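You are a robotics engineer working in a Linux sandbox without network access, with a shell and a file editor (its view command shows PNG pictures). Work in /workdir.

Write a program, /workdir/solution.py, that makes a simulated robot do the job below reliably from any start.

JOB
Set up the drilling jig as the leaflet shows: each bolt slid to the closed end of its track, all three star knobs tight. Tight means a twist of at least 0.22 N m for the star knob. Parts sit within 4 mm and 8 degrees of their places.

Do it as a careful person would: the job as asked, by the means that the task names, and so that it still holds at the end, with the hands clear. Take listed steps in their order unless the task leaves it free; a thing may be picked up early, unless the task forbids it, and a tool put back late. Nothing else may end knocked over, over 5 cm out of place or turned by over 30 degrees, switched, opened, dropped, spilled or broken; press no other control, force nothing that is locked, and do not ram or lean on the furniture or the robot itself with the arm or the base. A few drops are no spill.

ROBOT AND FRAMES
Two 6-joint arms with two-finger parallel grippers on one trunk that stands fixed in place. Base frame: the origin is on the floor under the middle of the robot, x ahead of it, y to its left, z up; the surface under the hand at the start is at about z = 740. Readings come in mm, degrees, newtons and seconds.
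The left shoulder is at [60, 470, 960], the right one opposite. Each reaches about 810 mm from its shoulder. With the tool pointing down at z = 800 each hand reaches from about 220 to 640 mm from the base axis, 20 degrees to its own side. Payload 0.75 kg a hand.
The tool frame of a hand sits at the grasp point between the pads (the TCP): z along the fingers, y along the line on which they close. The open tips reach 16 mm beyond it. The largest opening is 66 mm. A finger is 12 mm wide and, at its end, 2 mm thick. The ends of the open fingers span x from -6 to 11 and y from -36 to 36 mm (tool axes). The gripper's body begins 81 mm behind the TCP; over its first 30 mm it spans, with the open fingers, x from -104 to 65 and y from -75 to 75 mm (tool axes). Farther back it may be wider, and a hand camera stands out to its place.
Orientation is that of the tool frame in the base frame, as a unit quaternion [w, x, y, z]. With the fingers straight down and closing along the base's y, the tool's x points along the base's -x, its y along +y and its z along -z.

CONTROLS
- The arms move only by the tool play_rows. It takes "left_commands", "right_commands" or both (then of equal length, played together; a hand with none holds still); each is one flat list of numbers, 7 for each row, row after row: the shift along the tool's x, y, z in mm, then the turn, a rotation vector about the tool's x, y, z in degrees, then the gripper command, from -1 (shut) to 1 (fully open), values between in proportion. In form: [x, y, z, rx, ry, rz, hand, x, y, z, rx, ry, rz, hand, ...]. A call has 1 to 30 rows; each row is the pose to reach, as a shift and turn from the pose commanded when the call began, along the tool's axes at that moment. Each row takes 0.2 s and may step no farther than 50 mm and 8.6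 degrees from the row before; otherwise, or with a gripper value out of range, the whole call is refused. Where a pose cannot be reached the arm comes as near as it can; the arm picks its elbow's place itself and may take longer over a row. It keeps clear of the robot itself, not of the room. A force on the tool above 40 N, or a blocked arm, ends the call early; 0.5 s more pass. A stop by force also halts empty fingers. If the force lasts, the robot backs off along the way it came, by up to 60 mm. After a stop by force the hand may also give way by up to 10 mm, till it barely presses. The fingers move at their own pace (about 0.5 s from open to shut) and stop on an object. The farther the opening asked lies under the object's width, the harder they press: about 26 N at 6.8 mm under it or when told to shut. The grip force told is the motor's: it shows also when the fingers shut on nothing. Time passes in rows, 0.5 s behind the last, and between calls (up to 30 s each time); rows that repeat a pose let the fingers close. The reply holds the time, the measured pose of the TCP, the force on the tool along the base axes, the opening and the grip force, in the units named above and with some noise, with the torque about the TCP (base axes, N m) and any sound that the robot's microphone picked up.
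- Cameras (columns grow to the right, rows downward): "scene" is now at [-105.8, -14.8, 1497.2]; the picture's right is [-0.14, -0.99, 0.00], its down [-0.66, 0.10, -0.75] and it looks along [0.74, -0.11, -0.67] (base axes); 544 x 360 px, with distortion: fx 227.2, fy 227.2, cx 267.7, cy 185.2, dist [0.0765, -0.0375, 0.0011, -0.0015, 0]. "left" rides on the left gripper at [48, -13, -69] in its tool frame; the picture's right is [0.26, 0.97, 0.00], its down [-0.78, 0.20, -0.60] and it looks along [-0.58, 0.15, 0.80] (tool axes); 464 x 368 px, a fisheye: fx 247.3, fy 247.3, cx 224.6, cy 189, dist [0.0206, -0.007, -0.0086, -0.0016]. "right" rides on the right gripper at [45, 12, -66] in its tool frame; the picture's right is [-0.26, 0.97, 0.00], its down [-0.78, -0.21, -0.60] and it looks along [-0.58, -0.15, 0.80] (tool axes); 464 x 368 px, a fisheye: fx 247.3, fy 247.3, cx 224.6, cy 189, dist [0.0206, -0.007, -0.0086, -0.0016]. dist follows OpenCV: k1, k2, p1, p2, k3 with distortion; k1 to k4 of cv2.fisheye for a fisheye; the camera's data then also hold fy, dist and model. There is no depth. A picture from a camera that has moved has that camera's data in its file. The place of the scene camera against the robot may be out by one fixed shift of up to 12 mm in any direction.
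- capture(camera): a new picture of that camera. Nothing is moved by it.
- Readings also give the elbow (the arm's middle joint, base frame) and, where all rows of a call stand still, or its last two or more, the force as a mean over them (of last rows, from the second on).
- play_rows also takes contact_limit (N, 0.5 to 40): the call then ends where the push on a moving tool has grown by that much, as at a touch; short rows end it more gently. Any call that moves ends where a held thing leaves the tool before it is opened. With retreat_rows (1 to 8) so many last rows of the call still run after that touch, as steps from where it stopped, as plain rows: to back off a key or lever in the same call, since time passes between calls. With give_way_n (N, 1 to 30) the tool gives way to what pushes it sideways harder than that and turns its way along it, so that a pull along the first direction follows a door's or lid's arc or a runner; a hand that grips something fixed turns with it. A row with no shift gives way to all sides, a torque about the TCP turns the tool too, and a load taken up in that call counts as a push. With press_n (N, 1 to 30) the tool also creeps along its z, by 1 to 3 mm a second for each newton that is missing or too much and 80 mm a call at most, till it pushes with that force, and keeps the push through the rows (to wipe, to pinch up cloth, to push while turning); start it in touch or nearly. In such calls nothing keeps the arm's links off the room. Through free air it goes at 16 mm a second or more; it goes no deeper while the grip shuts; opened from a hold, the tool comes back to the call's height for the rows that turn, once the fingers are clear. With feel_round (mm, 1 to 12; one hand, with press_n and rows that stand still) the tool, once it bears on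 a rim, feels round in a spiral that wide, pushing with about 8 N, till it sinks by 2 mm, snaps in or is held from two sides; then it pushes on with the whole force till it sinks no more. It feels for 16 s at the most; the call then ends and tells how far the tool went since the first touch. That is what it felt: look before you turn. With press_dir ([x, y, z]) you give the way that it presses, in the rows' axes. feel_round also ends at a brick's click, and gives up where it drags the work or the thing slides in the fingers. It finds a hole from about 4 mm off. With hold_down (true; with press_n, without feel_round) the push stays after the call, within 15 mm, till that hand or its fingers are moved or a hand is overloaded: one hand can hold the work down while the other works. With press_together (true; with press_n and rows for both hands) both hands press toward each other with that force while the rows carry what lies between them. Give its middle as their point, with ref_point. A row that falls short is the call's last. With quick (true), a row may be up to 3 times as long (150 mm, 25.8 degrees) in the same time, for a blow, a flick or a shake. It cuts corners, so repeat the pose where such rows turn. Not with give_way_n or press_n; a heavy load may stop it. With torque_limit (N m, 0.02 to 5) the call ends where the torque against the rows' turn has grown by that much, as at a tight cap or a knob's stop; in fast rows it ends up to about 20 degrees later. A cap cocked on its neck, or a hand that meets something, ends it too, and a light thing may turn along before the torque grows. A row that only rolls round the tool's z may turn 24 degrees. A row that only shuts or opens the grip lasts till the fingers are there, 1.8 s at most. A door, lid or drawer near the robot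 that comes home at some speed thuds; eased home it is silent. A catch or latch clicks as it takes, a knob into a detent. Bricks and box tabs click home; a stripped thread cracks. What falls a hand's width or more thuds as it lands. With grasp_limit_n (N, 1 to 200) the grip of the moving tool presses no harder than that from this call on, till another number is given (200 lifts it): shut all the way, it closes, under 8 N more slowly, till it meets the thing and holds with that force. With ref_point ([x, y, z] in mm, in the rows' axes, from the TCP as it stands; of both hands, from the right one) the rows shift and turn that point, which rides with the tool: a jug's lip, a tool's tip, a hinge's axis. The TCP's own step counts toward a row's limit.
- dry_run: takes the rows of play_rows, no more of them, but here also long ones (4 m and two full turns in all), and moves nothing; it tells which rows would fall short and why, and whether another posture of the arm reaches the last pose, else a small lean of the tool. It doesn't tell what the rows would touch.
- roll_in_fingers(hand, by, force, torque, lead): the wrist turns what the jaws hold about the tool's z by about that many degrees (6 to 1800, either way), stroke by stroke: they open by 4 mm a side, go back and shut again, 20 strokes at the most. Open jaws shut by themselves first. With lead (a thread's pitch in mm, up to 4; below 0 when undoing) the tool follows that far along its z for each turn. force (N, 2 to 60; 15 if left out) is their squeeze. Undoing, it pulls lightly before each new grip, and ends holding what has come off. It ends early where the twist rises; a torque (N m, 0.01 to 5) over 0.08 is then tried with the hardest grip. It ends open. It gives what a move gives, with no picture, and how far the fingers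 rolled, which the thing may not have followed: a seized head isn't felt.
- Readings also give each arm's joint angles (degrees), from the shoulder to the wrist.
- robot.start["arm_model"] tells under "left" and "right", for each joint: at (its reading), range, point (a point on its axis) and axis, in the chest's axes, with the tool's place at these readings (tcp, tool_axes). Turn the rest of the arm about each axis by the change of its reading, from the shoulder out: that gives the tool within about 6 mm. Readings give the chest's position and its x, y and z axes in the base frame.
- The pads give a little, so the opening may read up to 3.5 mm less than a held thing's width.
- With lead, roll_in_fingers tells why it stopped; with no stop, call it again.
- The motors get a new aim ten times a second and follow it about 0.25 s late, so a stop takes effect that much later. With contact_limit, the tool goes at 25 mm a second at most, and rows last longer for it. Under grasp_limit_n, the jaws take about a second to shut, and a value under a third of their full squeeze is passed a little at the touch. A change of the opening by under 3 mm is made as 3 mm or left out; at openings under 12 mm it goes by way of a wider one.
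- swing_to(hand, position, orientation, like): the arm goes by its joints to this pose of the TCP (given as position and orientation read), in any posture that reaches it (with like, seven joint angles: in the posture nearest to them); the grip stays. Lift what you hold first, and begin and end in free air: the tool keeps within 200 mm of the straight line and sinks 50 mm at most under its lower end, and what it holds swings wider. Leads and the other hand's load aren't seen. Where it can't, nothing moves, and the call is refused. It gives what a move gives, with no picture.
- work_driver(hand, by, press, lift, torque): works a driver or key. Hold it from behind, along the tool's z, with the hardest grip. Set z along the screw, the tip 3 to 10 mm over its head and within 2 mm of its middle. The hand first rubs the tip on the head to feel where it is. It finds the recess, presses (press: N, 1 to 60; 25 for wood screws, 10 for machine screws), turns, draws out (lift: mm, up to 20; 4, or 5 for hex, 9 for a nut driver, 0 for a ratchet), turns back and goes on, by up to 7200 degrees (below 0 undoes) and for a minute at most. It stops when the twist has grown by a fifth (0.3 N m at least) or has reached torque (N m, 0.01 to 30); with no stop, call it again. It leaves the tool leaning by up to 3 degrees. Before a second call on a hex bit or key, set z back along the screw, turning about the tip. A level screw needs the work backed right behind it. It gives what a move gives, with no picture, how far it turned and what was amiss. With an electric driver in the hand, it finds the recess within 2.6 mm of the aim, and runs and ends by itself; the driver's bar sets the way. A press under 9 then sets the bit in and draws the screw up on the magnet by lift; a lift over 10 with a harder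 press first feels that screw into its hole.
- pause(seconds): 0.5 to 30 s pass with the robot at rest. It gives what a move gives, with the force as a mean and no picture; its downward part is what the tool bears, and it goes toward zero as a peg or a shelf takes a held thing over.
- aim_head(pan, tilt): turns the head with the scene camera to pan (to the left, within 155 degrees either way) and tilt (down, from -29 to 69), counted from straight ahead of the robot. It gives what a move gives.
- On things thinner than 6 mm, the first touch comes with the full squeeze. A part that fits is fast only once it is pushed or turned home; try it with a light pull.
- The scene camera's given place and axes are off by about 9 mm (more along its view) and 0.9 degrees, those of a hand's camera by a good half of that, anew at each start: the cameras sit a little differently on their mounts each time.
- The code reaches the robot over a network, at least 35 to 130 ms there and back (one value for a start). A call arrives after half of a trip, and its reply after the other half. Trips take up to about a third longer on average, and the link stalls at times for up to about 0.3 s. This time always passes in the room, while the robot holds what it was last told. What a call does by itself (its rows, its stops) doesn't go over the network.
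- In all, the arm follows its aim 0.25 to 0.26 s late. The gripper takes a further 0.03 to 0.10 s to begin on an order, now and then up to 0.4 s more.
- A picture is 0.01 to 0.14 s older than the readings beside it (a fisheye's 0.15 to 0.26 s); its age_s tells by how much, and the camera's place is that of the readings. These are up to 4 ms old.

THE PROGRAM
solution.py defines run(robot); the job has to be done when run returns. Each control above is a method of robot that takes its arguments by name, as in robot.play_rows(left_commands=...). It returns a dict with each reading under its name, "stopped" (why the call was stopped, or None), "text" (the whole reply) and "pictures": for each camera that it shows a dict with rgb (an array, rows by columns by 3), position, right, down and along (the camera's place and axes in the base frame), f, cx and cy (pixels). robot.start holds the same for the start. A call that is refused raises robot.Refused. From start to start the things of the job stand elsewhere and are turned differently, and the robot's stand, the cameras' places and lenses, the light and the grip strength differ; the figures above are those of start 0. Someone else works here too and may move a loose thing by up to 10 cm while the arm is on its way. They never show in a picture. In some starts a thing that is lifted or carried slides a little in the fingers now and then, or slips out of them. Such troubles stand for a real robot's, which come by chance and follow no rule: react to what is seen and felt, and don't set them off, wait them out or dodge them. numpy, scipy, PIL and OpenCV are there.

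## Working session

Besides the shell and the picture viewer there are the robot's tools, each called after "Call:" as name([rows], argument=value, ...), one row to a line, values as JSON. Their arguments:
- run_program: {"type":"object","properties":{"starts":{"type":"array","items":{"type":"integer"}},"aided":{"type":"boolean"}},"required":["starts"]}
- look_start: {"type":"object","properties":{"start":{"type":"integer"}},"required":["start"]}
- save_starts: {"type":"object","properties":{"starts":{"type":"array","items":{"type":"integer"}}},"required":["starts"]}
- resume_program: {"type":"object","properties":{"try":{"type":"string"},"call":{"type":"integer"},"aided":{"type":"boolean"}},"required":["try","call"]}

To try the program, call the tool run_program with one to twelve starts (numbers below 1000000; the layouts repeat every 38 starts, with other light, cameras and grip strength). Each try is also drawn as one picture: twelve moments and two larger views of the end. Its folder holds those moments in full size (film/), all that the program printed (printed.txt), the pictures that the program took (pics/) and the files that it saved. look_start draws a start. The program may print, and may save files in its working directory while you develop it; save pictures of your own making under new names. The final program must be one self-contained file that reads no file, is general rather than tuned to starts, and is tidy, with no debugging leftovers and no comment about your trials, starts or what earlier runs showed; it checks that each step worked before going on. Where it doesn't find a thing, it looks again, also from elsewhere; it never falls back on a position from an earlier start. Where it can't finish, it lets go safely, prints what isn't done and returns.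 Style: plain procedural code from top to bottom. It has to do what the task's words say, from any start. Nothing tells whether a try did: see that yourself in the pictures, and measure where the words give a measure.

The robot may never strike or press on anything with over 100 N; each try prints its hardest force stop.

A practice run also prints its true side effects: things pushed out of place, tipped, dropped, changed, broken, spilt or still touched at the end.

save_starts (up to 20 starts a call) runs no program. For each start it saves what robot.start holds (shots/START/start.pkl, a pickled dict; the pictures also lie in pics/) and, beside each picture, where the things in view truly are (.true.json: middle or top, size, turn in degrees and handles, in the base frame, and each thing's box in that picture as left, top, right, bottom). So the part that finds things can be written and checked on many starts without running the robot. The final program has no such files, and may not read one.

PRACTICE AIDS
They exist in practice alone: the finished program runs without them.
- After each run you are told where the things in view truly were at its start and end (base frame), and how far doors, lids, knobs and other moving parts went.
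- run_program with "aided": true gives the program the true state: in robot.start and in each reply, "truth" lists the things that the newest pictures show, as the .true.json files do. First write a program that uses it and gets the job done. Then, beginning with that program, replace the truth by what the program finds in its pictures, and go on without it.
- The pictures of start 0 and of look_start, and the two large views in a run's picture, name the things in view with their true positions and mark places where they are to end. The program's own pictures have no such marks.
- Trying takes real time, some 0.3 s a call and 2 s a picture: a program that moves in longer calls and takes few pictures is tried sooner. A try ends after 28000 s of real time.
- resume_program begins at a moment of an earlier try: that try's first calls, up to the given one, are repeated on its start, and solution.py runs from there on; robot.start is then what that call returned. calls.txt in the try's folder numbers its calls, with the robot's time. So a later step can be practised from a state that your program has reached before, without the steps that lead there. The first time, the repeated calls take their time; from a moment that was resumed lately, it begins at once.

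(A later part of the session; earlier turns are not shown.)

```bash
cd /workdir; wc -l src/*.py devtail.py x8.py x9.py; cat src/a_geometry.py src/b_models.py src/b_parts.py
```

```text
   143 src/a_geometry.py
   175 src/b_models.py
    85 src/b_parts.py
   203 src/c_vision.py
   200 src/d_motion.py
   108 src/e_calibration.py
   186 src/f_survey.py
   147 src/g_plan.py
   208 src/h_handling.py
    57 src/i_base.py
   311 src/j_fitting.py
    32 src/k_steps.py
    85 src/z_run.py
    76 devtail.py
    23 x8.py
    56 x9.py
  2095 total
"""Set up the drilling jig: insert, two bolts, fence, two knobs, third bolt, stop, third knob.

Lengths are in mm and angles in degrees. A pose is a 4 x 4 matrix in the room's frame.
"""
import cv2
import numpy as np
from numpy.linalg import inv, norm
from scipy.optimize import least_squares
from scipy.spatial import ConvexHull
from scipy.spatial.transform import Rotation

TABLE = 740.0
SIDES = {'left': 1, 'right': -1}
UP = np.array([0.0, 0.0, 1.0])
DOWN = np.diag([-1.0, 1.0, -1.0, 1.0])


class Trouble(Exception):
    """A step did not go as planned."""


# ---------------------------------------------------------------- poses

def shift(x=0.0, y=0.0, z=0.0):
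    pose = np.eye(4)
    pose[:3, 3] = x, y, z
    return pose


def turn(axis, degrees):
    i, j = {'x': (1, 2), 'y': (2, 0), 'z': (0, 1)}[axis]
    pose = np.eye(4)
    pose[i, i] = pose[j, j] = np.cos(np.radians(degrees))
    pose[j, i] = np.sin(np.radians(degrees))
    pose[i, j] = -pose[j, i]
    return pose


def nudge(step):
    """The pose given by a shift and a rotation vector."""
    pose = shift(*step[:3])
    pose[:3, :3] = cv2.Rodrigues(np.radians(np.asarray(step[3:], float)))[0]
    return pose


def gap(start, end):
    """Shift and rotation vector from one pose to another, along the first one's axes."""
    step = inv(start) @ end
    return np.r_[step[:3, 3], Rotation.from_matrix(step[:3, :3]).as_rotvec(degrees=True)]


def between(start, end, count):
    """Evenly spaced poses along the straight way, without the first."""
    step = gap(start, end)
    return [start @ nudge(step * k / count) for k in range(1, count + 1)]


def apply(pose, points):
    return np.asarray(points, float) @ np.swapaxes(pose[..., :3, :3], -1, -2) + pose[..., None, :3, 3]


def spot(pose, x=0.0, y=0.0, z=0.0):
    return pose[..., :3, :] @ np.array([x, y, z, 1.0])


def unit(vectors):
    return vectors / (norm(vectors, axis=-1, keepdims=True) + 1e-9)


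def heading(pose):
    return np.degrees(np.arctan2(pose[..., 1, 0], pose[..., 0, 0]))


def tilt(pose):
    return np.degrees(np.arccos(np.clip(pose[..., 2, 2], -1, 1)))


def wrap(angle, period=360.0):
    return (angle + period / 2) % period - period / 2


def flat(x, y, yaw, z=TABLE):
    return shift(x, y, z) @ turn('z', yaw)


def lattice(*axes):
    return np.stack(np.meshgrid(*axes, indexing='ij'), -1).reshape(-1, len(axes)).astype(float)


def span(half, step):
    return np.arange(-half, half + step / 2, step)


# ---------------------------------------------------------------- arm kinematics

ELBOW_OFFSET, UPPER_ARM, FOREARM, HAND = 59.5, 300.0, 300.0, 199.75
JOINT_LOW = np.array([-120, -60, 33, -150, 14, -168])
JOINT_HIGH = np.array([120, 68, 150, 150, 116, 168])


def shoulder(side):
    return np.array([60.0, 470.0 * SIDES[side], 960.0])


def forward(side, q):
    """The tool's pose at six joint angles."""
    return (shift(*shoulder(side)) @ turn('z', q[0]) @ turn('y', q[1]) @ shift(ELBOW_OFFSET, 0, UPPER_ARM)
            @ turn('y', q[2]) @ shift(z=FOREARM) @ turn('z', q[3]) @ turn('y', q[4]) @ turn('z', q[5])
            @ shift(z=HAND))


def inverse(side, poses):
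    """The joint angles for one tool pose or a stack of them; out of reach the elbow comes out straight."""
    x, y, z = np.moveaxis(spot(poses, z=-HAND) - shoulder(side), -1, 0)
    upper, out = np.hypot(ELBOW_OFFSET, UPPER_ARM), np.hypot(x, y)
    far, slope, swing = np.hypot(out, z), np.arctan2(out, z), np.arctan2(y, x)
    lift = slope - np.arccos(np.clip((upper ** 2 + far ** 2 - FOREARM ** 2) / (2 * upper * far), -1, 1))
    lift -= np.arctan2(ELBOW_OFFSET, UPPER_ARM)
    pitch = slope + np.arccos(np.clip((FOREARM ** 2 + far ** 2 - upper ** 2) / (2 * FOREARM * far), -1, 1))
    cs, ss, cp, sp = np.cos(swing), np.sin(swing), np.cos(pitch), np.sin(pitch)
    axes = np.array([[cs * cp, ss * cp, -sp], [-ss, cs, 0 * cs], [cs * sp, ss * sp, cp]])
    wrist = np.einsum('ik...,...kj->ij...', axes, poses[..., :3, :3])
    return np.degrees(np.stack([swing, lift, pitch - lift, np.arctan2(wrist[1, 2], wrist[0, 2]),
                                np.arccos(np.clip(wrist[2, 2], -1, 1)), np.arctan2(wrist[2, 1], -wrist[2, 0])], -1))


def true_pose(side, errors, q):
    """The tool's pose once six joint offsets and a shift of the shoulder are allowed for."""
    return shift(*errors[6:]) @ forward(side, q + errors[:6])


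def joints_for(arm, poses):
    return inverse(arm['side'], shift(*-arm['errors'][6:]) @ poses) - arm['errors'][:6]


def strain(arm, poses):
    """How awkward tool poses are for an arm: 0 is easy, infinite is out of reach. A stretched elbow is worst."""
    q = joints_for(arm, poses)
    margin = np.minimum(q - JOINT_LOW, JOINT_HIGH - q)
    cost = np.maximum(1 - margin / [10, 6, 20, 70, 20, 40], 0) ** 2 @ [1, 1, 6, 1, 1, 1]
    return np.where((margin > 0).all(-1), cost, np.inf)


# ---------------------------------------------------------------- shapes
# A shape is a set of points on edges. Each has the edge's direction, the side on which the colour
# named by its tint lies, and the normals of the two faces that meet there (zero for a plain line).
# Convex bodies tell what is hidden and where there is no room.

BRIGHT, DARK, ANY = (1, 0, 0), (-1, 0, 0), (0, 0, 0)
WOOD, YELLOW, SLATE, PAPER, RED = (0.5, 1.2, 0), (0.15, 1.5, 0), (-0.4, -1, 0), (0.5, -1, 0), (0, 0, 1.2)


def line(start, end, inward, tint, count, faces=((0, 0, 0), (0, 0, 0))):
    start, end = np.array(start, float), np.array(end, float)
    return [np.r_[start + (end - start) * (k + 0.5) / count, (end - start) / count, inward, tint, np.ravel(faces)]
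            for k in range(count)]


def circle(radius, count=24, x=0.0, y=0.0):
    angles = np.arange(count) * 2 * np.pi / count
    return np.c_[x + radius * np.cos(angles), y + radius * np.sin(angles)]


def rectangle(x0, x1, y0, y1):
    return np.array([[x0, y0], [x1, y0], [x1, y1], [x0, y1]], float)


def outward(outline):
    sides = np.roll(outline, -1, 0) - outline
    return unit(np.c_[sides[:, 1], -sides[:, 0], np.zeros(len(outline))])


def ring(outline, z, tint):
    """A painted outline, counter-clockwise, with the tint inside."""
    return [row for a, b, normal in zip(outline, np.roll(outline, -1, 0), outward(outline))
            for row in line([*a, z], [*b, z], -normal, tint, int(np.ceil(norm(b - a) / 3)))]


def prism(outline, z0, z1, tint, spacing, rims=(-1, 1)):
    """The edges of a counter-clockwise outline drawn out along z; rims names the ends that show."""
    rows, normals = [], outward(outline)
    for k, (a, b) in enumerate(zip(outline, np.roll(outline, -1, 0))):
        for end in rims:
            z, faces = z1 if end > 0 else z0, np.array([normals[k], end * UP])
            rows += line([*a, z], [*b, z], -faces.sum(0), tint, int(np.ceil(norm(b - a) / spacing)), faces)
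        faces = normals[[k - 1, k]]
        rows += line([*a, z0], [*a, z1], -faces.sum(0), tint, int(np.ceil((z1 - z0) / spacing)), faces)
    return rows


def stack(outline, *heights):
    return np.concatenate([np.c_[outline, np.full(len(outline), z)] for z in heights])


def box(x0, x1, y0, y1, z0, z1):
    return stack(rectangle(x0, x1, y0, y1), z0, z1)


def convex(points, tint, spacing):
    """The edges of the convex body around some points."""
    hull, rows = ConvexHull(points), []
    for k, (corners, neighbours) in enumerate(zip(hull.simplices, hull.neighbors)):
        for opposite, other in enumerate(neighbours):
            faces = hull.equations[[k, other], :3]
            if other > k and faces[0] @ faces[1] < 0.9999:
                a, b = points[np.delete(corners, opposite)]
                rows += line(a, b, -faces.sum(0), tint, int(np.ceil(norm(b - a) / spacing)), faces)
    return rows


def shape(rows, bodies=(), creases=0.0, frame=np.eye(4)):
    rows = np.array(rows).reshape(-1, 6, 3)
    turned, bodies = rows @ frame[:3, :3].T, [apply(frame, body) for body in bodies]
    return {'at': turned[:, 0] + frame[:3, 3], 'along': turned[:, 1], 'inward': unit(turned[:, 2]),
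            'tint': rows[:, 3], 'faces': turned[:, 4:], 'creases': creases, 'bodies': bodies,
            'solids': [np.unique(ConvexHull(body).equations.round(5) + 0.0, axis=0) for body in bodies]}


BASE_TOP, TRACK_X, TRACK_END, TRACK_DEPTH = 26.0, 100.0, 78.0, 8.0
POCKET, POCKET_HALF, POCKET_DEPTH = (19.7, -42.3), 25.4, 10.3
FENCE_TOP, FLANGE_TOP, FENCE_TRACK, FENCE_END, FENCE_HOLE = 32.0, 18.0, -25.2, -50.0, 20.6
BOLT_LENGTH, KNOB_HEIGHT, STOP_PLATE, INSERT_THICK, BOARD_TOP = 40.0, 37.0, 18.0, 10.3, 9.0


def base_shape():
    """The plywood base: x along its length, y toward the closed ends of the tracks."""
    (px, py), half, notch, gate, top = POCKET, POCKET_HALF, 44.8, 13.9, BASE_TOP
    rows = line([-150, 100, top], [150, 100, top], [0, -1, 0], BRIGHT, 75)
    for a, b in ((-150, -112), (-88, 88), (112, 150)):
        rows += line([a, -100, top], [b, -100, top], [0, 1, 0], BRIGHT, (b - a) // 4)
    for s in (-1, 1):
        rows += line([s * 150, -100, top], [s * 150, 100, top], [-s, 0, 0], BRIGHT, 50)
        rows += line([s * TRACK_X - 4.3, TRACK_END, top], [s * TRACK_X + 4.3, TRACK_END, top], [0, 1, 0], BRIGHT, 4)
        rows += line([px - half, py + s * half, top], [px + half, py + s * half, top], [0, s, 0], BRIGHT, 16)
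        rows += line([px + s * notch, py - gate, top], [px + s * notch, py + gate, top], [s, 0, 0], BRIGHT, 10)
        for k in (-1, 1):
            x = k * TRACK_X
            rows += line([x + s * 9.5, -98, top], [x + s * 9.5, TRACK_END, top], [s, 0, 0], YELLOW, 45)
            rows += line([x + s * 4.3, -90, top], [x + s * 4.3, TRACK_END, top], [s, 0, 0], ANY, 30)
            corner = [px + s * half, py + k * gate, top]
            rows += line(corner, [px + s * half, py + k * half, top], [s, 0, 0], BRIGHT, 4)
            rows += line(corner, [px + s * notch, py + k * gate, top], [0, k, 0], BRIGHT, 6)
    return shape(rows, [box(-150, 150, -100, 100, 0, top)])


def fence_shape():
    """The fence: x toward the open end of its track, y toward the flange."""
    front, wall, back, top, low = -40.5, -10.0, 40.5, FENCE_TOP, FLANGE_TOP
    rows = line([-150, front, top], [150, front, top], [0, 1, 0], BRIGHT, 75)
    rows += line([-150, wall, top], [150, wall, top], [0, -1, 0], BRIGHT, 75)
    rows += line([-150, wall, low], [150, wall, low], [0, 1, 0], BRIGHT, 75)
    rows += line([-150, back, low], [150, back, low], [0, -1, 0], BRIGHT, 75)
    rows += line([-150, front, top], [-150, wall, top], [1, 0, 0], BRIGHT, 10)
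    rows += line([FENCE_END, FENCE_TRACK - 4.3, top], [FENCE_END, FENCE_TRACK + 4.3, top], [-1, 0, 0], BRIGHT, 4)
    for s in (-1, 1):
        rows += line([s * 150, wall, low], [s * 150, back, low], [-s, 0, 0], BRIGHT, 15)
        rows += line([150, FENCE_TRACK + s * 9.5, top], [150, FENCE_TRACK + s * 15.2, top], [-1, 0, 0], BRIGHT, 3)
        rows += line([FENCE_END, FENCE_TRACK + s * 9.5, top], [148, FENCE_TRACK + s * 9.5, top], [0, s, 0], WOOD, 50)
        rows += line([FENCE_END, FENCE_TRACK + s * 4.3, top], [140, FENCE_TRACK + s * 4.3, top], [0, s, 0], ANY, 30)
        rows += ring(circle(4.7, 16, s * TRACK_X, FENCE_HOLE), low, DARK)
    return shape(rows, [box(-150, 150, wall - 1, back, 0, low), box(-150, 150, front, wall, 0, top)])


def bolt_shape():
    """A bolt that stands on its head, which is longest along y."""
    head = np.r_[box(-6, 6, -7, 7, 0, 4.6), box(-3.5, 3.5, -11, 11, 0.6, 3.6)]
    shank = np.r_[stack(circle(4, 16), 3.6, BOLT_LENGTH - 1.2), stack(circle(2.8, 16), BOLT_LENGTH)]
    return shape(convex(head, ANY, 1.5) + convex(shank, ANY, 1.5), [head, shank], 0.3)


def knob_shape():
    """A star knob on its hub, with a lobe along x."""
    star = circle(1, 60) * (17.15 + 2.7 * np.cos(np.arange(60) * np.pi / 5))[:, None]
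    hub, neck = circle(9.8, 20), 22.2
    rows = prism(star, neck, KNOB_HEIGHT, DARK, 2.5) + prism(hub, 0, neck, DARK, 2.5, (-1,))
    rows += ring(circle(7.3), KNOB_HEIGHT, BRIGHT)
    lobes = [star[np.r_[k - 3:k + 4, k - 33:k - 26]] for k in (0, 10, 20)]
    bodies = [stack(outline, neck, KNOB_HEIGHT) for outline in lobes + [star[5::10]]]
    return shape(rows, [stack(hub, 0, neck + 1)] + bodies, 0.15)


def stop_shape():
    """The stop, from the middle of its hole's lower end; its leg hangs down on the -y side."""
    profile = np.array([[16, 0], [16, STOP_PLATE], [-29.3, STOP_PLATE], [-29.3, -30], [-15.4, -30], [-15.4, 0]])
    frame = turn('z', 90) @ turn('x', 90)
    rows = prism(profile, -18, 18, RED, 2.5)
    for z in (0, STOP_PLATE):
        rows += [np.r_[np.reshape(row[:9], (3, 3)).dot(frame[:3, :3]).ravel(), row[9:]] for row in ring(circle(4.6, 16), z, DARK)]
    return shape(rows, [box(-29.3, 16, 0, STOP_PLATE, -18, 18), box(-29.3, -15.4, -30, STOP_PLATE, -18, 18)], 0.3, frame)


def insert_shape():
    body = box(-25, 25, -25, 25, 0, INSERT_THICK)
    return shape(convex(body, ANY, 2.5), [body], 0.6)


def board_shape(half_x, half_y, *blocks):
    body = box(-half_x, half_x, -half_y, half_y, 0, BOARD_TOP)
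    return shape(convex(body, SLATE, 5), [body, *blocks])


def leaflet_shape():
    sheet = np.array([[-210, -96, 2], [210, -96, 2], [210, 38, 265], [-210, 38, 265]])
    rows = [row for a, b in zip(sheet, np.roll(sheet, -1, 0)) for row in line(a, b, sheet.mean(0) - (a + b) / 2, PAPER, 60)]
    return dict(shape(rows), bodies=[box(-220, 220, z / 2 - 125, 100, 0, z) for z in range(30, 300, 40)])


def finger_shape(width, frame):
    """The outline of the two fingers near their tips, in the given frame."""
    rows = []
    for s in (-1, 1):
        y = s * width / 2
        rows += line([-1, y + s * 0.13, 14.7], [-24.6, y + s * 6.65, -50.7], [1, 0, 0], DARK, 30)
        rows += line([0.5, y, 16], [8.5, y, 16], [0, 0, -1], DARK, 8)
        rows += line([9.7, y + s * 1.57, 15], [15.8, y + s * 15.2, -15.7], [-1, 0, -1], DARK, 20)
    return shape(rows, frame=frame)


# ---------------------------------------------------------------- the gripper and the parts

FULL_WIDTH, PAD_X = 66.0, 3.5
BASE = base_shape()
FIXTURES = {'knob board': board_shape(70, 110), 'fence board': board_shape(100, 155, box(26, 78, 52, 86, 0, 43)),
            'leaflet': leaflet_shape()}


def gripper_outline():
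    """Points on the outside of the shut gripper: x, y, z, the way it opens, and how coarse the points are there."""
    sections = ((16, -1.5, 9, 2.5), (11, -3, 10, 4.5), (6, -5, 11, 7), (0, -7, 12.5, 10), (-8, -9, 14, 13),
                (-18, -12, 16, 18), (-30, -17, 20, 30), (-42, -22, 24, 40))
    fingers = [(x, s * y, z, s, z < 0) for z, back, front, thick in sections for x in (back, (back + front) / 2, front)
               for y in (0, thick) for s in (-1, 1) if y or x != (back + front) / 2]
    body = np.r_[lattice([35, 58], [-28, 0, 28], [-56]), lattice([-100, -60, -20, 20, 60], span(70, 35), [-76])]
    return np.r_[np.array(fingers, float), np.c_[body, np.zeros(len(body)), np.full(len(body), 2)]]


GRIPPER = gripper_outline()


def gripper_points(width):
    return GRIPPER[:, :3] + np.multiply.outer(width, np.outer(GRIPPER[:, 3], [0, 0.5, 0]))


def pinches(point, azimuths, pitches, depth, width, cost=0.0):
    """Grips on a point of a part, which lies between the fingers at that depth along the tool's z.

    A grip with a cost serves only to move or turn the part, not to fit it.
    """
    return [(shift(*point) @ turn('z', azimuth) @ turn('y', pitch) @ DOWN @ shift(-PAD_X, 0, -depth), width, cost)
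            for azimuth in azimuths for pitch in pitches]


def kind_of(model, symmetry, rests, grips):
    """All about one kind of part.

    A rest is a way to lie, the turn after which that looks the same again, and the cost of laying the part so.
    """
    corners = np.concatenate(model['bodies'])
    middle = (corners.min(0) + corners.max(0)) / 2
    rests = [(shift(*-spot(way, *middle)[:2], -apply(way, corners)[:, 2].min()) @ way, period, cost)
             for way, period, cost in rests]
    poses, widths, costs = map(np.array, zip(*grips))
    return dict(model, corners=corners, middle=middle, rests=rests, grips=poses, widths=widths, costs=costs,
                twins=np.array([turn('z', angle) for angle in range(0, 360, symmetry)]))


def both_ways(*angles):
    return [sign * angle for angle in angles for sign in (-1, 1)]


UPRIGHT = np.eye(4)
KINDS = {
    'insert': kind_of(insert_shape(), 90, [(UPRIGHT, 90, 0)],
                      pinches((0, 0, 7), [0], span(30, 10), 12, 50)
                      + pinches((0, 0, 7), [0], both_ways(38, 46), 13, 50, 0.3)),
    'bolt': kind_of(bolt_shape(), 180, [(UPRIGHT, 180, 0), (turn('y', 93.5), 360, 1), (turn('x', 101), 360, 3)],
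                    pinches((0, 0, 28), range(0, 180, 15), range(-36, 13, 12), 7, 8)
                    + pinches((0, 0, 28), range(0, 180, 30), (24, 36), 7, 8, 0.3)
                    + pinches((0, 0, 24), (0, 90), both_ways(42, 48, 55, 62, 75, 90, 110, 128), 13, 8, 0.3)),
    'fence': kind_of(fence_shape(), 360, [(UPRIGHT, 360, 0)],
                     pinches((0, FENCE_TRACK, 27), (0, 180), span(30, 10), 9, 30.5)),
    'knob': kind_of(knob_shape(), 60, [(UPRIGHT, 60, 0), (turn('x', 180), 60, 0.5), (turn('x', 90), 360, 0.5),
                                       (turn('x', 70), 360, 1), (turn('y', 68), 360, 9)],
                    [(shift(z=35) @ DOWN, 33, 0)]
                    + pinches((0, 0, 29), [0], both_ways(15, 25, 35, 42, 49, 70, 90), 9, 33, 0.2)
                    + pinches((0, 0, 29), [30], both_ways(25, 35, 45), 9, 39.7, 1)
                    + pinches((0, 0, 11), (0, 30), both_ways(90, 115, 125, 133, 140, 160, 180), 10, 19.6, 0.3)),
    'stop': kind_of(stop_shape(), 360, [(turn('x', -44), 360, 0), (turn('x', 90), 360, 0.5), (turn('y', 90), 360, 0.5),
                                        (turn('y', -90), 360, 0.5), (turn('x', 180), 360, 1)],
                    pinches((0, -17, 9), (90, 270), range(-180, 180, 9), 9, 36)
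                    + pinches((0, -6.6, 9), (0, 180), range(-180, 180, 10), 10, 45.3))}


def centre(part):
    return spot(part['pose'], *KINDS[part['kind']]['middle'])


def resting(kind, step):
    """Every way in which a part can lie at the origin, turned in steps, and the cost of each."""
    ways = [(turn('z', yaw) @ way, cost) for way, period, cost in KINDS[kind]['rests'] for yaw in range(0, period, step)]
    return tuple(map(np.array, zip(*ways)))
```

```bash
cd /workdir; cat src/c_vision.py src/d_motion.py
```

```text
# ---------------------------------------------------------------- pictures and fitting

CHANNELS = np.array([[1 / 3, 1 / 3, 1 / 3], [0.5, 0.5, -1], [1, -1, 0]], np.float32)


def given_place(picture):
    """The camera's pose as the robot reports it."""
    pose = shift(*picture['position'])
    u, _, v = np.linalg.svd(np.array([picture['right'], picture['down'], picture['along']]).T)
    pose[:3, :3] = u @ v
    return pose


def project(view, points):
    """Pixels of points given in the camera's frame."""
    x, y, z = np.moveaxis(points, -1, 0)
    k = [float(c) for c in view['dist']]
    if view['model'] == 'fisheye':
        r = np.sqrt(x * x + y * y) + 1e-6
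        angle = np.minimum(np.arctan2(r, z), 1.35)
        a2 = angle * angle
        scale = angle * (1 + a2 * (k[0] + a2 * (k[1] + a2 * (k[2] + a2 * k[3])))) / r
        u, v = x * scale, y * scale
    else:
        a, b = x / z, y / z
        r2 = np.minimum(a * a + b * b, 3)
        scale = 1 + r2 * (k[0] + r2 * (k[1] + r2 * k[4]))
        u = a * scale + 2 * k[2] * a * b + k[3] * (r2 + 2 * a * a)
        v = b * scale + k[2] * (r2 + 2 * b * b) + 2 * k[3] * a * b
    return np.stack([view['f'] * u + view['cx'], view['fy'] * v + view['cy']], -1)


def pixels(view, points):
    return project(view, apply(inv(view['eye']), points))


def sample(image, uv):
    return cv2.remap(image, np.ascontiguousarray(uv, np.float32), None, cv2.INTER_LINEAR)


def develop(picture, eye):
    """A view: the picture with its camera's pose, its brightness, yellow and red, and their slopes."""
    view = {key: picture[key] for key in ('rgb', 'f', 'fy', 'cx', 'cy', 'dist', 'model')}
    image = cv2.GaussianBlur(picture['rgb'].astype(np.float32), (0, 0), 0.7)
    level = 8 * (cv2.GaussianBlur(image, (0, 0), 3) + 25)
    view['slopes'] = [cv2.Sobel(image, cv2.CV_32F, a, 1 - a) / level @ CHANNELS.T for a in (1, 0)]
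    view['tone'] = np.log(image + 25) @ CHANNELS.T
    view['eye'] = eye
    view['free'] = np.zeros(image.shape[:2], np.float32)
    view['free'][2:-2, 2:-2] = 1
    if view['model'] == 'fisheye':
        v, u = np.indices(image.shape[:2])
        view['free'][np.hypot(u - view['cx'], v - view['cy']) > 248] = 0
    return view


def mask_fingers(view, mount, width):
    outline = np.array([[-45, 12, -100], [-26, 6, -50], [-2, -0.6, 16.8], [10.5, -0.6, 16.8], [17, 14, -15],
                        [24, 45, -42], [40, 130, -70], [-45, 130, -100]], float)
    dense = np.concatenate([np.linspace(a, b, 12) for a, b in zip(outline, np.roll(outline, -1, 0))])
    for s in (-1, 1):
        uv = project(view, apply(inv(mount), (dense + [0, width / 2, 0]) * [1, s, 1]))
        cv2.fillPoly(view['free'], [np.round(uv).astype(np.int32)], 0)


def blocked(points, rays, length, solids):
    """Whether the rays from the points run through one of the solids within that length."""
    hit = np.zeros(len(points), bool)
    for planes in solids:
        rate = rays @ planes[:, :3].T
        reach = -(points @ planes[:, :3].T + planes[:, 3] + 0.25) / np.where(np.abs(rate) < 1e-9, 1e-9, rate)
        enter = np.where(rate <= -1e-9, reach, 0).max(1)
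        hit |= np.maximum(enter, 0) < np.minimum(np.where(rate > -1e-9, reach, 1e9).min(1), length)
    return hit


def showing(view, model, pose, screens=()):
    """The edge points of a shape that a camera can see: place, direction across, tint and length."""
    eye = spot(inv(pose) @ view['eye'])
    facing = np.einsum('mfk,mk->mf', model['faces'], eye - model['at'])
    crease = (facing > 0).all(1)
    sharp = (model['faces'][:, 0] * model['faces'][:, 1]).sum(1) < 0.5
    keep = np.nonzero(~(facing < 0).all(1) & (~crease | sharp))[0]
    at, crease, plain = model['at'][keep], crease[keep], ~model['faces'][keep].any((1, 2))
    far = norm(eye - at, axis=1)
    rays = (eye - at) / far[:, None]
    crease |= ~plain & blocked(at, -rays, 1e3, model['solids'])
    across = np.cross(model['along'][keep], rays)
    length = norm(across, axis=1) * view['f'] / far
    across = unit(across) * np.where((across * model['inward'][keep]).sum(1) < 0, -1, 1)[:, None]
    weight = np.minimum(length / 4, 1.5) * np.where(crease, model['creases'], 1)
    seen = (weight > 0) & ~blocked(at, rays, far, model['solids'] + [planes @ pose for planes in screens])
    return at[seen], across[seen], (model['tint'][keep] * ~crease[:, None])[seen], weight[seen]


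def trace(view, uv, normals, tints, reach):
    """For each point, how far along its normal the likeliest edge lies, and how clear that edge is."""
    steps = span(np.ceil(2 * reach) / 2 + 0.5, 0.5)
    probes = uv[:, None] + steps[:, None] * normals[:, None]
    du, dv = (sample(slope, probes) for slope in view['slopes'])
    nu, nv = normals[:, 0, None, None], normals[:, 1, None, None]
    over, along, signed = du * nu + dv * nv, dv * nu - du * nv, tints.any(1)[:, None]
    rise = np.where(signed, (over * tints[:, None]).sum(2), norm(over, axis=2))
    skew = np.where(signed, np.abs((along * tints[:, None]).sum(2)), norm(along, axis=2))
    strength = np.maximum(rise - 1.2 * skew, 0) * (sample(view['free'], probes) > 0.5)
    peak = (rise[:, 1:-1] >= rise[:, :-2]) & (rise[:, 1:-1] > rise[:, 2:])
    merit = peak * (strength / (strength + 0.06))[:, 1:-1] * np.exp(-(steps[1:-1] / reach) ** 2)
    row, k = np.arange(len(uv)), merit.argmax(1) + 1
    a, b, c = rise[row, k - 1], rise[row, k], rise[row, k + 1]
    offset = steps[k] + 0.5 * np.clip(0.5 * (a - c) / np.minimum(a - 2 * b + c, -1e-9), -0.5, 0.5)
    found = (strength[row, k] * (merit.max(1) > 0)) ** 2
    return offset, found / (found + 0.025 ** 2)


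def refine(views, model, pose, spread, reaches=(8, 5, 3, 2, 2), expected=None, screens=()):
    """Fit a shape to the edges in some views.

    The pose is believed to lie within spread (mm and degrees along its own axes) of the expected one.
    The result holds the pose, the fit's information and the share of the edges that was found, on the
    whole and in the worst parts of the outline.
    """
    expected = pose if expected is None else expected
    prior = np.diag(1 / np.square(spread)) if np.ndim(spread) == 1 else spread
    for reach in reaches:
        rows = [np.zeros((0, 10))]
        for view in views:
            at, across, tints, weight = showing(view, model, pose, screens)
            camera = inv(view['eye']) @ pose
            uv = project(view, apply(camera, at))
            free = sample(view['free'], uv[None])[0] > 0.9 if len(at) else []
            if not np.any(free):
                continue
            at, across, tints, weight, uv = at[free], across[free], tints[free], weight[free], uv[free]
            rates = np.stack([project(view, apply(camera, at + 0.05 * e)) - uv for e in np.eye(3)], 1) / 0.05
            sight = unit(at - spot(inv(camera)))
            tangent = unit(np.einsum('mk,mku->mu', np.cross(across, sight), rates))
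            normals = tangent[:, ::-1] * [1, -1]
            pull = np.einsum('mku,mu->mk', rates, normals)
            sign = np.sign((pull * across).sum(1))[:, None]
            offset, clear = trace(view, uv, normals * sign, tints, reach)
            bearing = np.arctan2(*(uv - uv.mean(0)).T)
            rows.append(np.c_[pull * sign, np.radians(np.cross(at, pull * sign)), offset, clear, weight, bearing])
        rows = np.concatenate(rows)
        slope, (offset, clear, weight, bearing) = rows[:, :6], rows[:, 6:].T
        step, home = np.zeros(6), gap(pose, expected)
        for scale in np.geomspace(reach / 2, max(0.35, reach / 8), 6):
            trust = weight * clear / (1 + ((slope @ step - offset) / scale) ** 2) / max(scale, 0.5) ** 2 / 8
            information = slope.T @ (slope * trust[:, None])
            step = np.linalg.solve(information + prior, slope.T @ (trust * offset) + prior @ home)
        pose = pose @ nudge(step)
    found, order = weight * clear * np.exp(-(slope @ step - offset) ** 2), np.argsort(bearing)
    sector = (7.999 * np.cumsum(weight[order]) / (weight.sum() + 1e-9)).astype(int)
    shares = np.sort(np.bincount(sector, found[order], 8)) * 8 / (weight.sum() + 2)
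    return {'pose': pose, 'match': shares.mean(), 'all round': shares[:3].mean(), 'information': information}


def belief(pose, point, spread, frame=np.eye(4)):
    """How firmly a pose is believed, from the spread of one of its points and of its attitude along a frame's axes."""
    axes, lever = frame[:3, :3].T @ pose[:3, :3], np.radians(np.cross(np.eye(3), point)).T
    rates = np.block([[axes, axes @ lever], [np.zeros((3, 3)), axes]]) / np.array(spread, float)[:, None]
    return rates.T @ rates


def sweep(views, model, poses, shifts, width, count, screens=()):
    """Score each pose at each shift by the contrast across its edges; return the best few that differ."""
    scores = np.zeros((len(poses), len(shifts)))
    for score, pose in zip(scores, poses):
        seen = np.zeros(len(shifts))
        total = 0.0
        for view in views:
            at, across, tints, weight = showing(view, model, pose, screens)
            if not len(at):
                continue
            chosen = np.searchsorted(np.cumsum(weight), (np.arange(48) + 0.5) / 48 * weight.sum())
            at, across, tints = at[chosen], across[chosen], tints[chosen].astype(np.float32)
            camera = inv(view['eye'])
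            probes = apply(camera @ pose, np.r_[at + width * across, at - width * across]).astype(np.float32)
            uv = project(view, probes + (shifts @ camera[:3, :3].T).astype(np.float32)[:, None])
            tone, free = sample(view['tone'], uv), sample(view['free'], uv)
            step, free = tone[:, :48] - tone[:, 48:], free[:, :48] * free[:, 48:]
            rise = np.where(tints.any(1), np.einsum('smk,mk->sm', step, tints),
                            np.sqrt(np.einsum('smk,smk->sm', step, step)) - 0.04)
            score += (free * rise / (np.abs(rise) + 0.12)).sum(1)
            seen += free.sum(1)
            total += 48
        score /= np.maximum(seen, 0.5 * total + 1)
    best, origins = [], np.array([pose[:3, 3] for pose in poses])[:, None] + shifts
    turns = np.array([pose[:3, :3].ravel() for pose in poses])
    for _ in range(count):
        p, s = np.unravel_index(scores.argmax(), scores.shape)
        best.append((scores[p, s], shift(*shifts[s]) @ poses[p]))
        alike = norm(turns - turns[p], axis=1) < 0.6
        scores[alike[:, None] & (norm(origins - origins[p, s], axis=2) < 3 * width)] = -1
    return best


def search(views, model, poses, shifts, width, spread, count=4, reaches=(10, 6, 4, 3, 2, 2), screens=()):
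    """The best fit of a shape that starts from one of many coarse guesses."""
    fits = [refine(views, model, pose, spread, reaches, screens=screens)
            for _, pose in sweep(views, model, poses, shifts, width, count, screens)]
    return max(fits, key=lambda fit: fit['match'])


# ---------------------------------------------------------------- moving an arm

FRICTION = np.array([0.25, 0.6, 0.4, 0.03, 0.03, 0.08])


def read_pose(reply, side):
    w, x, y, z = reply[side + '_orientation']
    pose = shift(*reply[side + '_position'])
    pose[:3, :3] = Rotation.from_quat([x, y, z, w]).as_matrix()
    return pose


def new_arm(robot, side):
    pose = read_pose(robot.start, side)
    q = inverse(side, pose)
    return {'robot': robot, 'side': side, 'errors': np.zeros(9), 'command': pose, 'q': q, 'aim': q,
            'way': np.zeros(6), 'sag': np.zeros(6), 'friction': FRICTION.copy(), 'opening': FULL_WIDTH,
            'width': robot.start[side + '_width'], 'reply': robot.start, 'load': None, 'mount': None,
            'given_mount': inv(pose) @ given_place(robot.start['pictures'][side])}


def tool(arm):
    return true_pose(arm['side'], arm['errors'], arm['q'])


def aimed(arm):
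    """Where the tool would be if nothing held it back."""
    return true_pose(arm['side'], arm['errors'], arm['aim'])


def note(arm, reply):
    arm['reply'], arm['width'] = reply, reply[arm['side'] + '_width']
    arm['q'] = inverse(arm['side'], read_pose(reply, arm['side']))


def resume(arm):
    """After the robot has moved the arm by itself, take the command to be where the arm now is."""
    arm.update(aim=arm['q'], way=np.zeros(6), sag=np.zeros(6), command=forward(arm['side'], arm['q']))


def drive(arm, path, free=True, pace=(45.0, 8.0), rest=0, **options):
    """Play a path of joint angles, leading each joint by what its sag and friction will hold back.

    In free air the lag that remains at the end corrects the estimates of both.
    """
    side, before, old_way = arm['side'], arm['q'], arm['way']
    poses = [arm['command']]
    for q in path:
        arm['way'] = np.where(np.abs(q - arm['aim']) > 0.01, np.sign(q - arm['aim']), arm['way'])
        arm['aim'] = q
        pose = forward(side, q + arm['sag'] + arm['way'] * arm['friction'])
        step = gap(poses[-1], pose)
        poses += between(poses[-1], pose, 1 + int(max(norm(step[:3]) / pace[0], norm(step[3:]) / pace[1])))
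    poses = poses[1:] + poses[-1:] * rest
    for first in range(0, len(poses), 30):
        rows = [[*gap(arm['command'], pose), 2 * arm['opening'] / FULL_WIDTH - 1] for pose in poses[first:first + 30]]
        reply = arm['robot'].play_rows(**{side + '_commands': [float(v) for v in np.ravel(rows)]}, **options)
        arm['command'] = poses[first:first + 30][-1]
        note(arm, reply)
        if reply['stopped']:
            resume(arm)
            if 'torque_limit' in options and 'torque' in reply['stopped']:
                return
            raise Trouble(f"the {side} arm was stopped ({reply['stopped']})")
    if free:
        late = np.clip(arm['aim'] - arm['q'], -2, 2)
        turned_back = (arm['way'] * old_way < 0) & (norm((arm['q'] - before)[:3]) < 4)
        share = 0.35 * turned_back * np.clip(late, -0.5, 0.5)
        arm['friction'] = np.clip(arm['friction'] + share * arm['way'], 0.5 * FRICTION, 1.7 * FRICTION)
        arm['sag'] = arm['sag'] + late - share
        arm['aim'] = arm['q']


def glide(arm, goal, step=15.0, **options):
    """Move the tool along a straight line."""
    start = aimed(arm)
    way = gap(start, goal)
    path = between(start, goal, 1 + int(max(norm(way[:3]) / step, norm(way[3:]) / 6)))
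    drive(arm, joints_for(arm, np.array(path)), **options)


def settle(arm, goal, point=(0, 0, 0), within=(2.0, 4.0)):
    """Bring a point that rides with the tool near to where the goal pose has it, sideways and in height."""
    for _ in range(4):
        now = tool(arm)
        miss, askew = spot(goal, *point) - spot(now, *point), norm(gap(now, goal)[3:])
        if norm(miss[:2]) < within[0] and abs(miss[2]) < within[1] and askew < 1.2:
            break
        q = joints_for(arm, goal)
        drive(arm, [np.where(np.abs(q - arm['q']) > [0.08, 0.15, 0.2, 0.25, 0.25, 0.25], q, arm['q'])])


def offset(pose, goal, point):
    """How far a point that rides with a pose is from where the goal has it, and the turn, along the room's axes."""
    return np.r_[spot(pose, *point) - spot(goal, *point), goal[:3, :3] @ gap(goal, pose)[3:]]


def ease(arm, way, step=3.0, free=False, **options):
    """Shift the tool's aim by a short way along the room's axes."""
    glide(arm, shift(*way) @ aimed(arm), step, free=free, **options)


def swivel(arm, point, moves):
    """Shift a point of the tool by x and y and turn it about the upright, with the wrist alone, which does not stick."""
    now = tool(arm)
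    rates = [offset(true_pose(arm['side'], arm['errors'], arm['q'] + step), now, point)[[0, 1, 5]] for step in np.eye(6)[3:]]
    drive(arm, [arm['aim'] + np.r_[0, 0, 0, move @ inv(rates)] for move in np.array(moves)], free=False)


def trim(arm, goal, point, tries=3):
    """Line a point of the tool up with a pose, at whatever height it is."""
    for _ in range(tries):
        off = offset(tool(arm), goal, point)
        if norm(off[:2]) < 0.4 and abs(off[5]) < 0.3:
            break
        swivel(arm, point, [-off[[0, 1, 5]]])


def poise(arm, goal, point):
    """Come straight down on a pose, so that the joints are set for going on downward."""
    glide(arm, shift(z=10) @ goal, step=8, rest=1)
    settle(arm, shift(z=10) @ goal, point)
    ease(arm, -offset(tool(arm), goal, point)[2] * UP, free=True)
    trim(arm, goal, point, 1)


def lower(arm, goal, point, height):
    """Come down to a height over the goal in ever shorter steps, so as not to pass it."""
    for _ in range(8):
        over = offset(tool(arm), goal, point)[2] - height
        if over > 0.4:
            ease(arm, -min(0.3 + 0.55 * over, 3) * UP)


def pressing(arm, point):
    """How far under a point of the tool its aim lies; each millimetre makes about two newtons."""
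    return offset(tool(arm), aimed(arm), point)[2]


def roll(arm, angle, **options):
    """Turn the last joint alone to an angle; return the twist that the tool meets there."""
    drive(arm, np.linspace(arm['aim'], np.r_[arm['aim'][:5], angle], 2 + int(abs(angle - arm['aim'][5]) / 110))[1:],
          free=False, pace=(45.0, 21.0), **options)
    return arm['reply'][arm['side'] + '_ft_torque'][2]


def reachable(arm, pose):
    """The pose, drawn in toward the shoulder if the wrist could not get that far."""
    wrist = spot(pose, z=-HAND) - shoulder(arm['side']) - arm['errors'][6:]
    excess = norm(wrist[:2]) - np.sqrt(595.0 ** 2 - wrist[2] ** 2)
    return shift(*-max(excess, 0) * unit(wrist[:2])) @ pose


def sweep_of(arm, start, goal):
    """The tool's poses when the joints turn evenly from one pose to another."""
    first, last = joints_for(arm, np.array([start, goal]))
    count = 2 + int(max(np.abs(last - first).max() / 7, norm(spot(goal) - spot(start)) / 30))
    return np.array([true_pose(arm['side'], arm['errors'], q) for q in np.linspace(first, last, count + 1)])


def travel(arm, goal, height, **options):
    """Go up to a height, over to the goal by the joints, and down to it."""
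    start = tool(arm)
    ends = [reachable(arm, shift(z=max(height - pose[2, 3], 0)) @ pose) for pose in (start, goal)]
    path = between(start, ends[0], 1 + int(norm(spot(ends[0]) - spot(start)) / 20))
    way = sweep_of(arm, *ends)
    for pose, level in zip(way[1:], np.linspace(ends[0][2, 3], ends[1][2, 3], len(way))[1:]):
        path.append(reachable(arm, shift(z=max(level - pose[2, 3], 0)) @ pose))
    path += between(ends[1], goal, 1 + int(norm(spot(ends[1]) - spot(goal)) / 20))
    path = joints_for(arm, np.array(path))
    path[:, 3:] = np.clip(path[:, 3:], JOINT_LOW[3:] - 4, JOINT_HIGH[3:] + 4)
    drive(arm, path, **options)


def set_fingers(arm, opening, **options):
    if opening == arm['opening'] and abs(arm['width'] - opening) < 2:
        return
    arm['opening'] = float(opening)
    row = [0.0] * 6 + [2 * arm['opening'] / FULL_WIDTH - 1]
    note(arm, arm['robot'].play_rows(**{arm['side'] + '_commands': row}, **options))


def park(arm):
    home = shift(330, 470 * SIDES[arm['side']], 960) @ DOWN
    if norm(spot(tool(arm)) - spot(home)) > 40:
        travel(arm, home, 930)


def snap(arm):
    """A view from the hand's camera."""
    side = arm['side']
    picture = arm['robot'].capture(camera=side)['pictures'][side]
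    arm['q'] = inverse(side, given_place(picture) @ inv(arm['given_mount']))
    view = develop(picture, None if arm['mount'] is None else tool(arm) @ arm['mount'])
    view['q'], view['tool'] = arm['q'], tool(arm)
    if arm['mount'] is not None:
        mask_fingers(view, arm['mount'], arm['width'])
    return view
```

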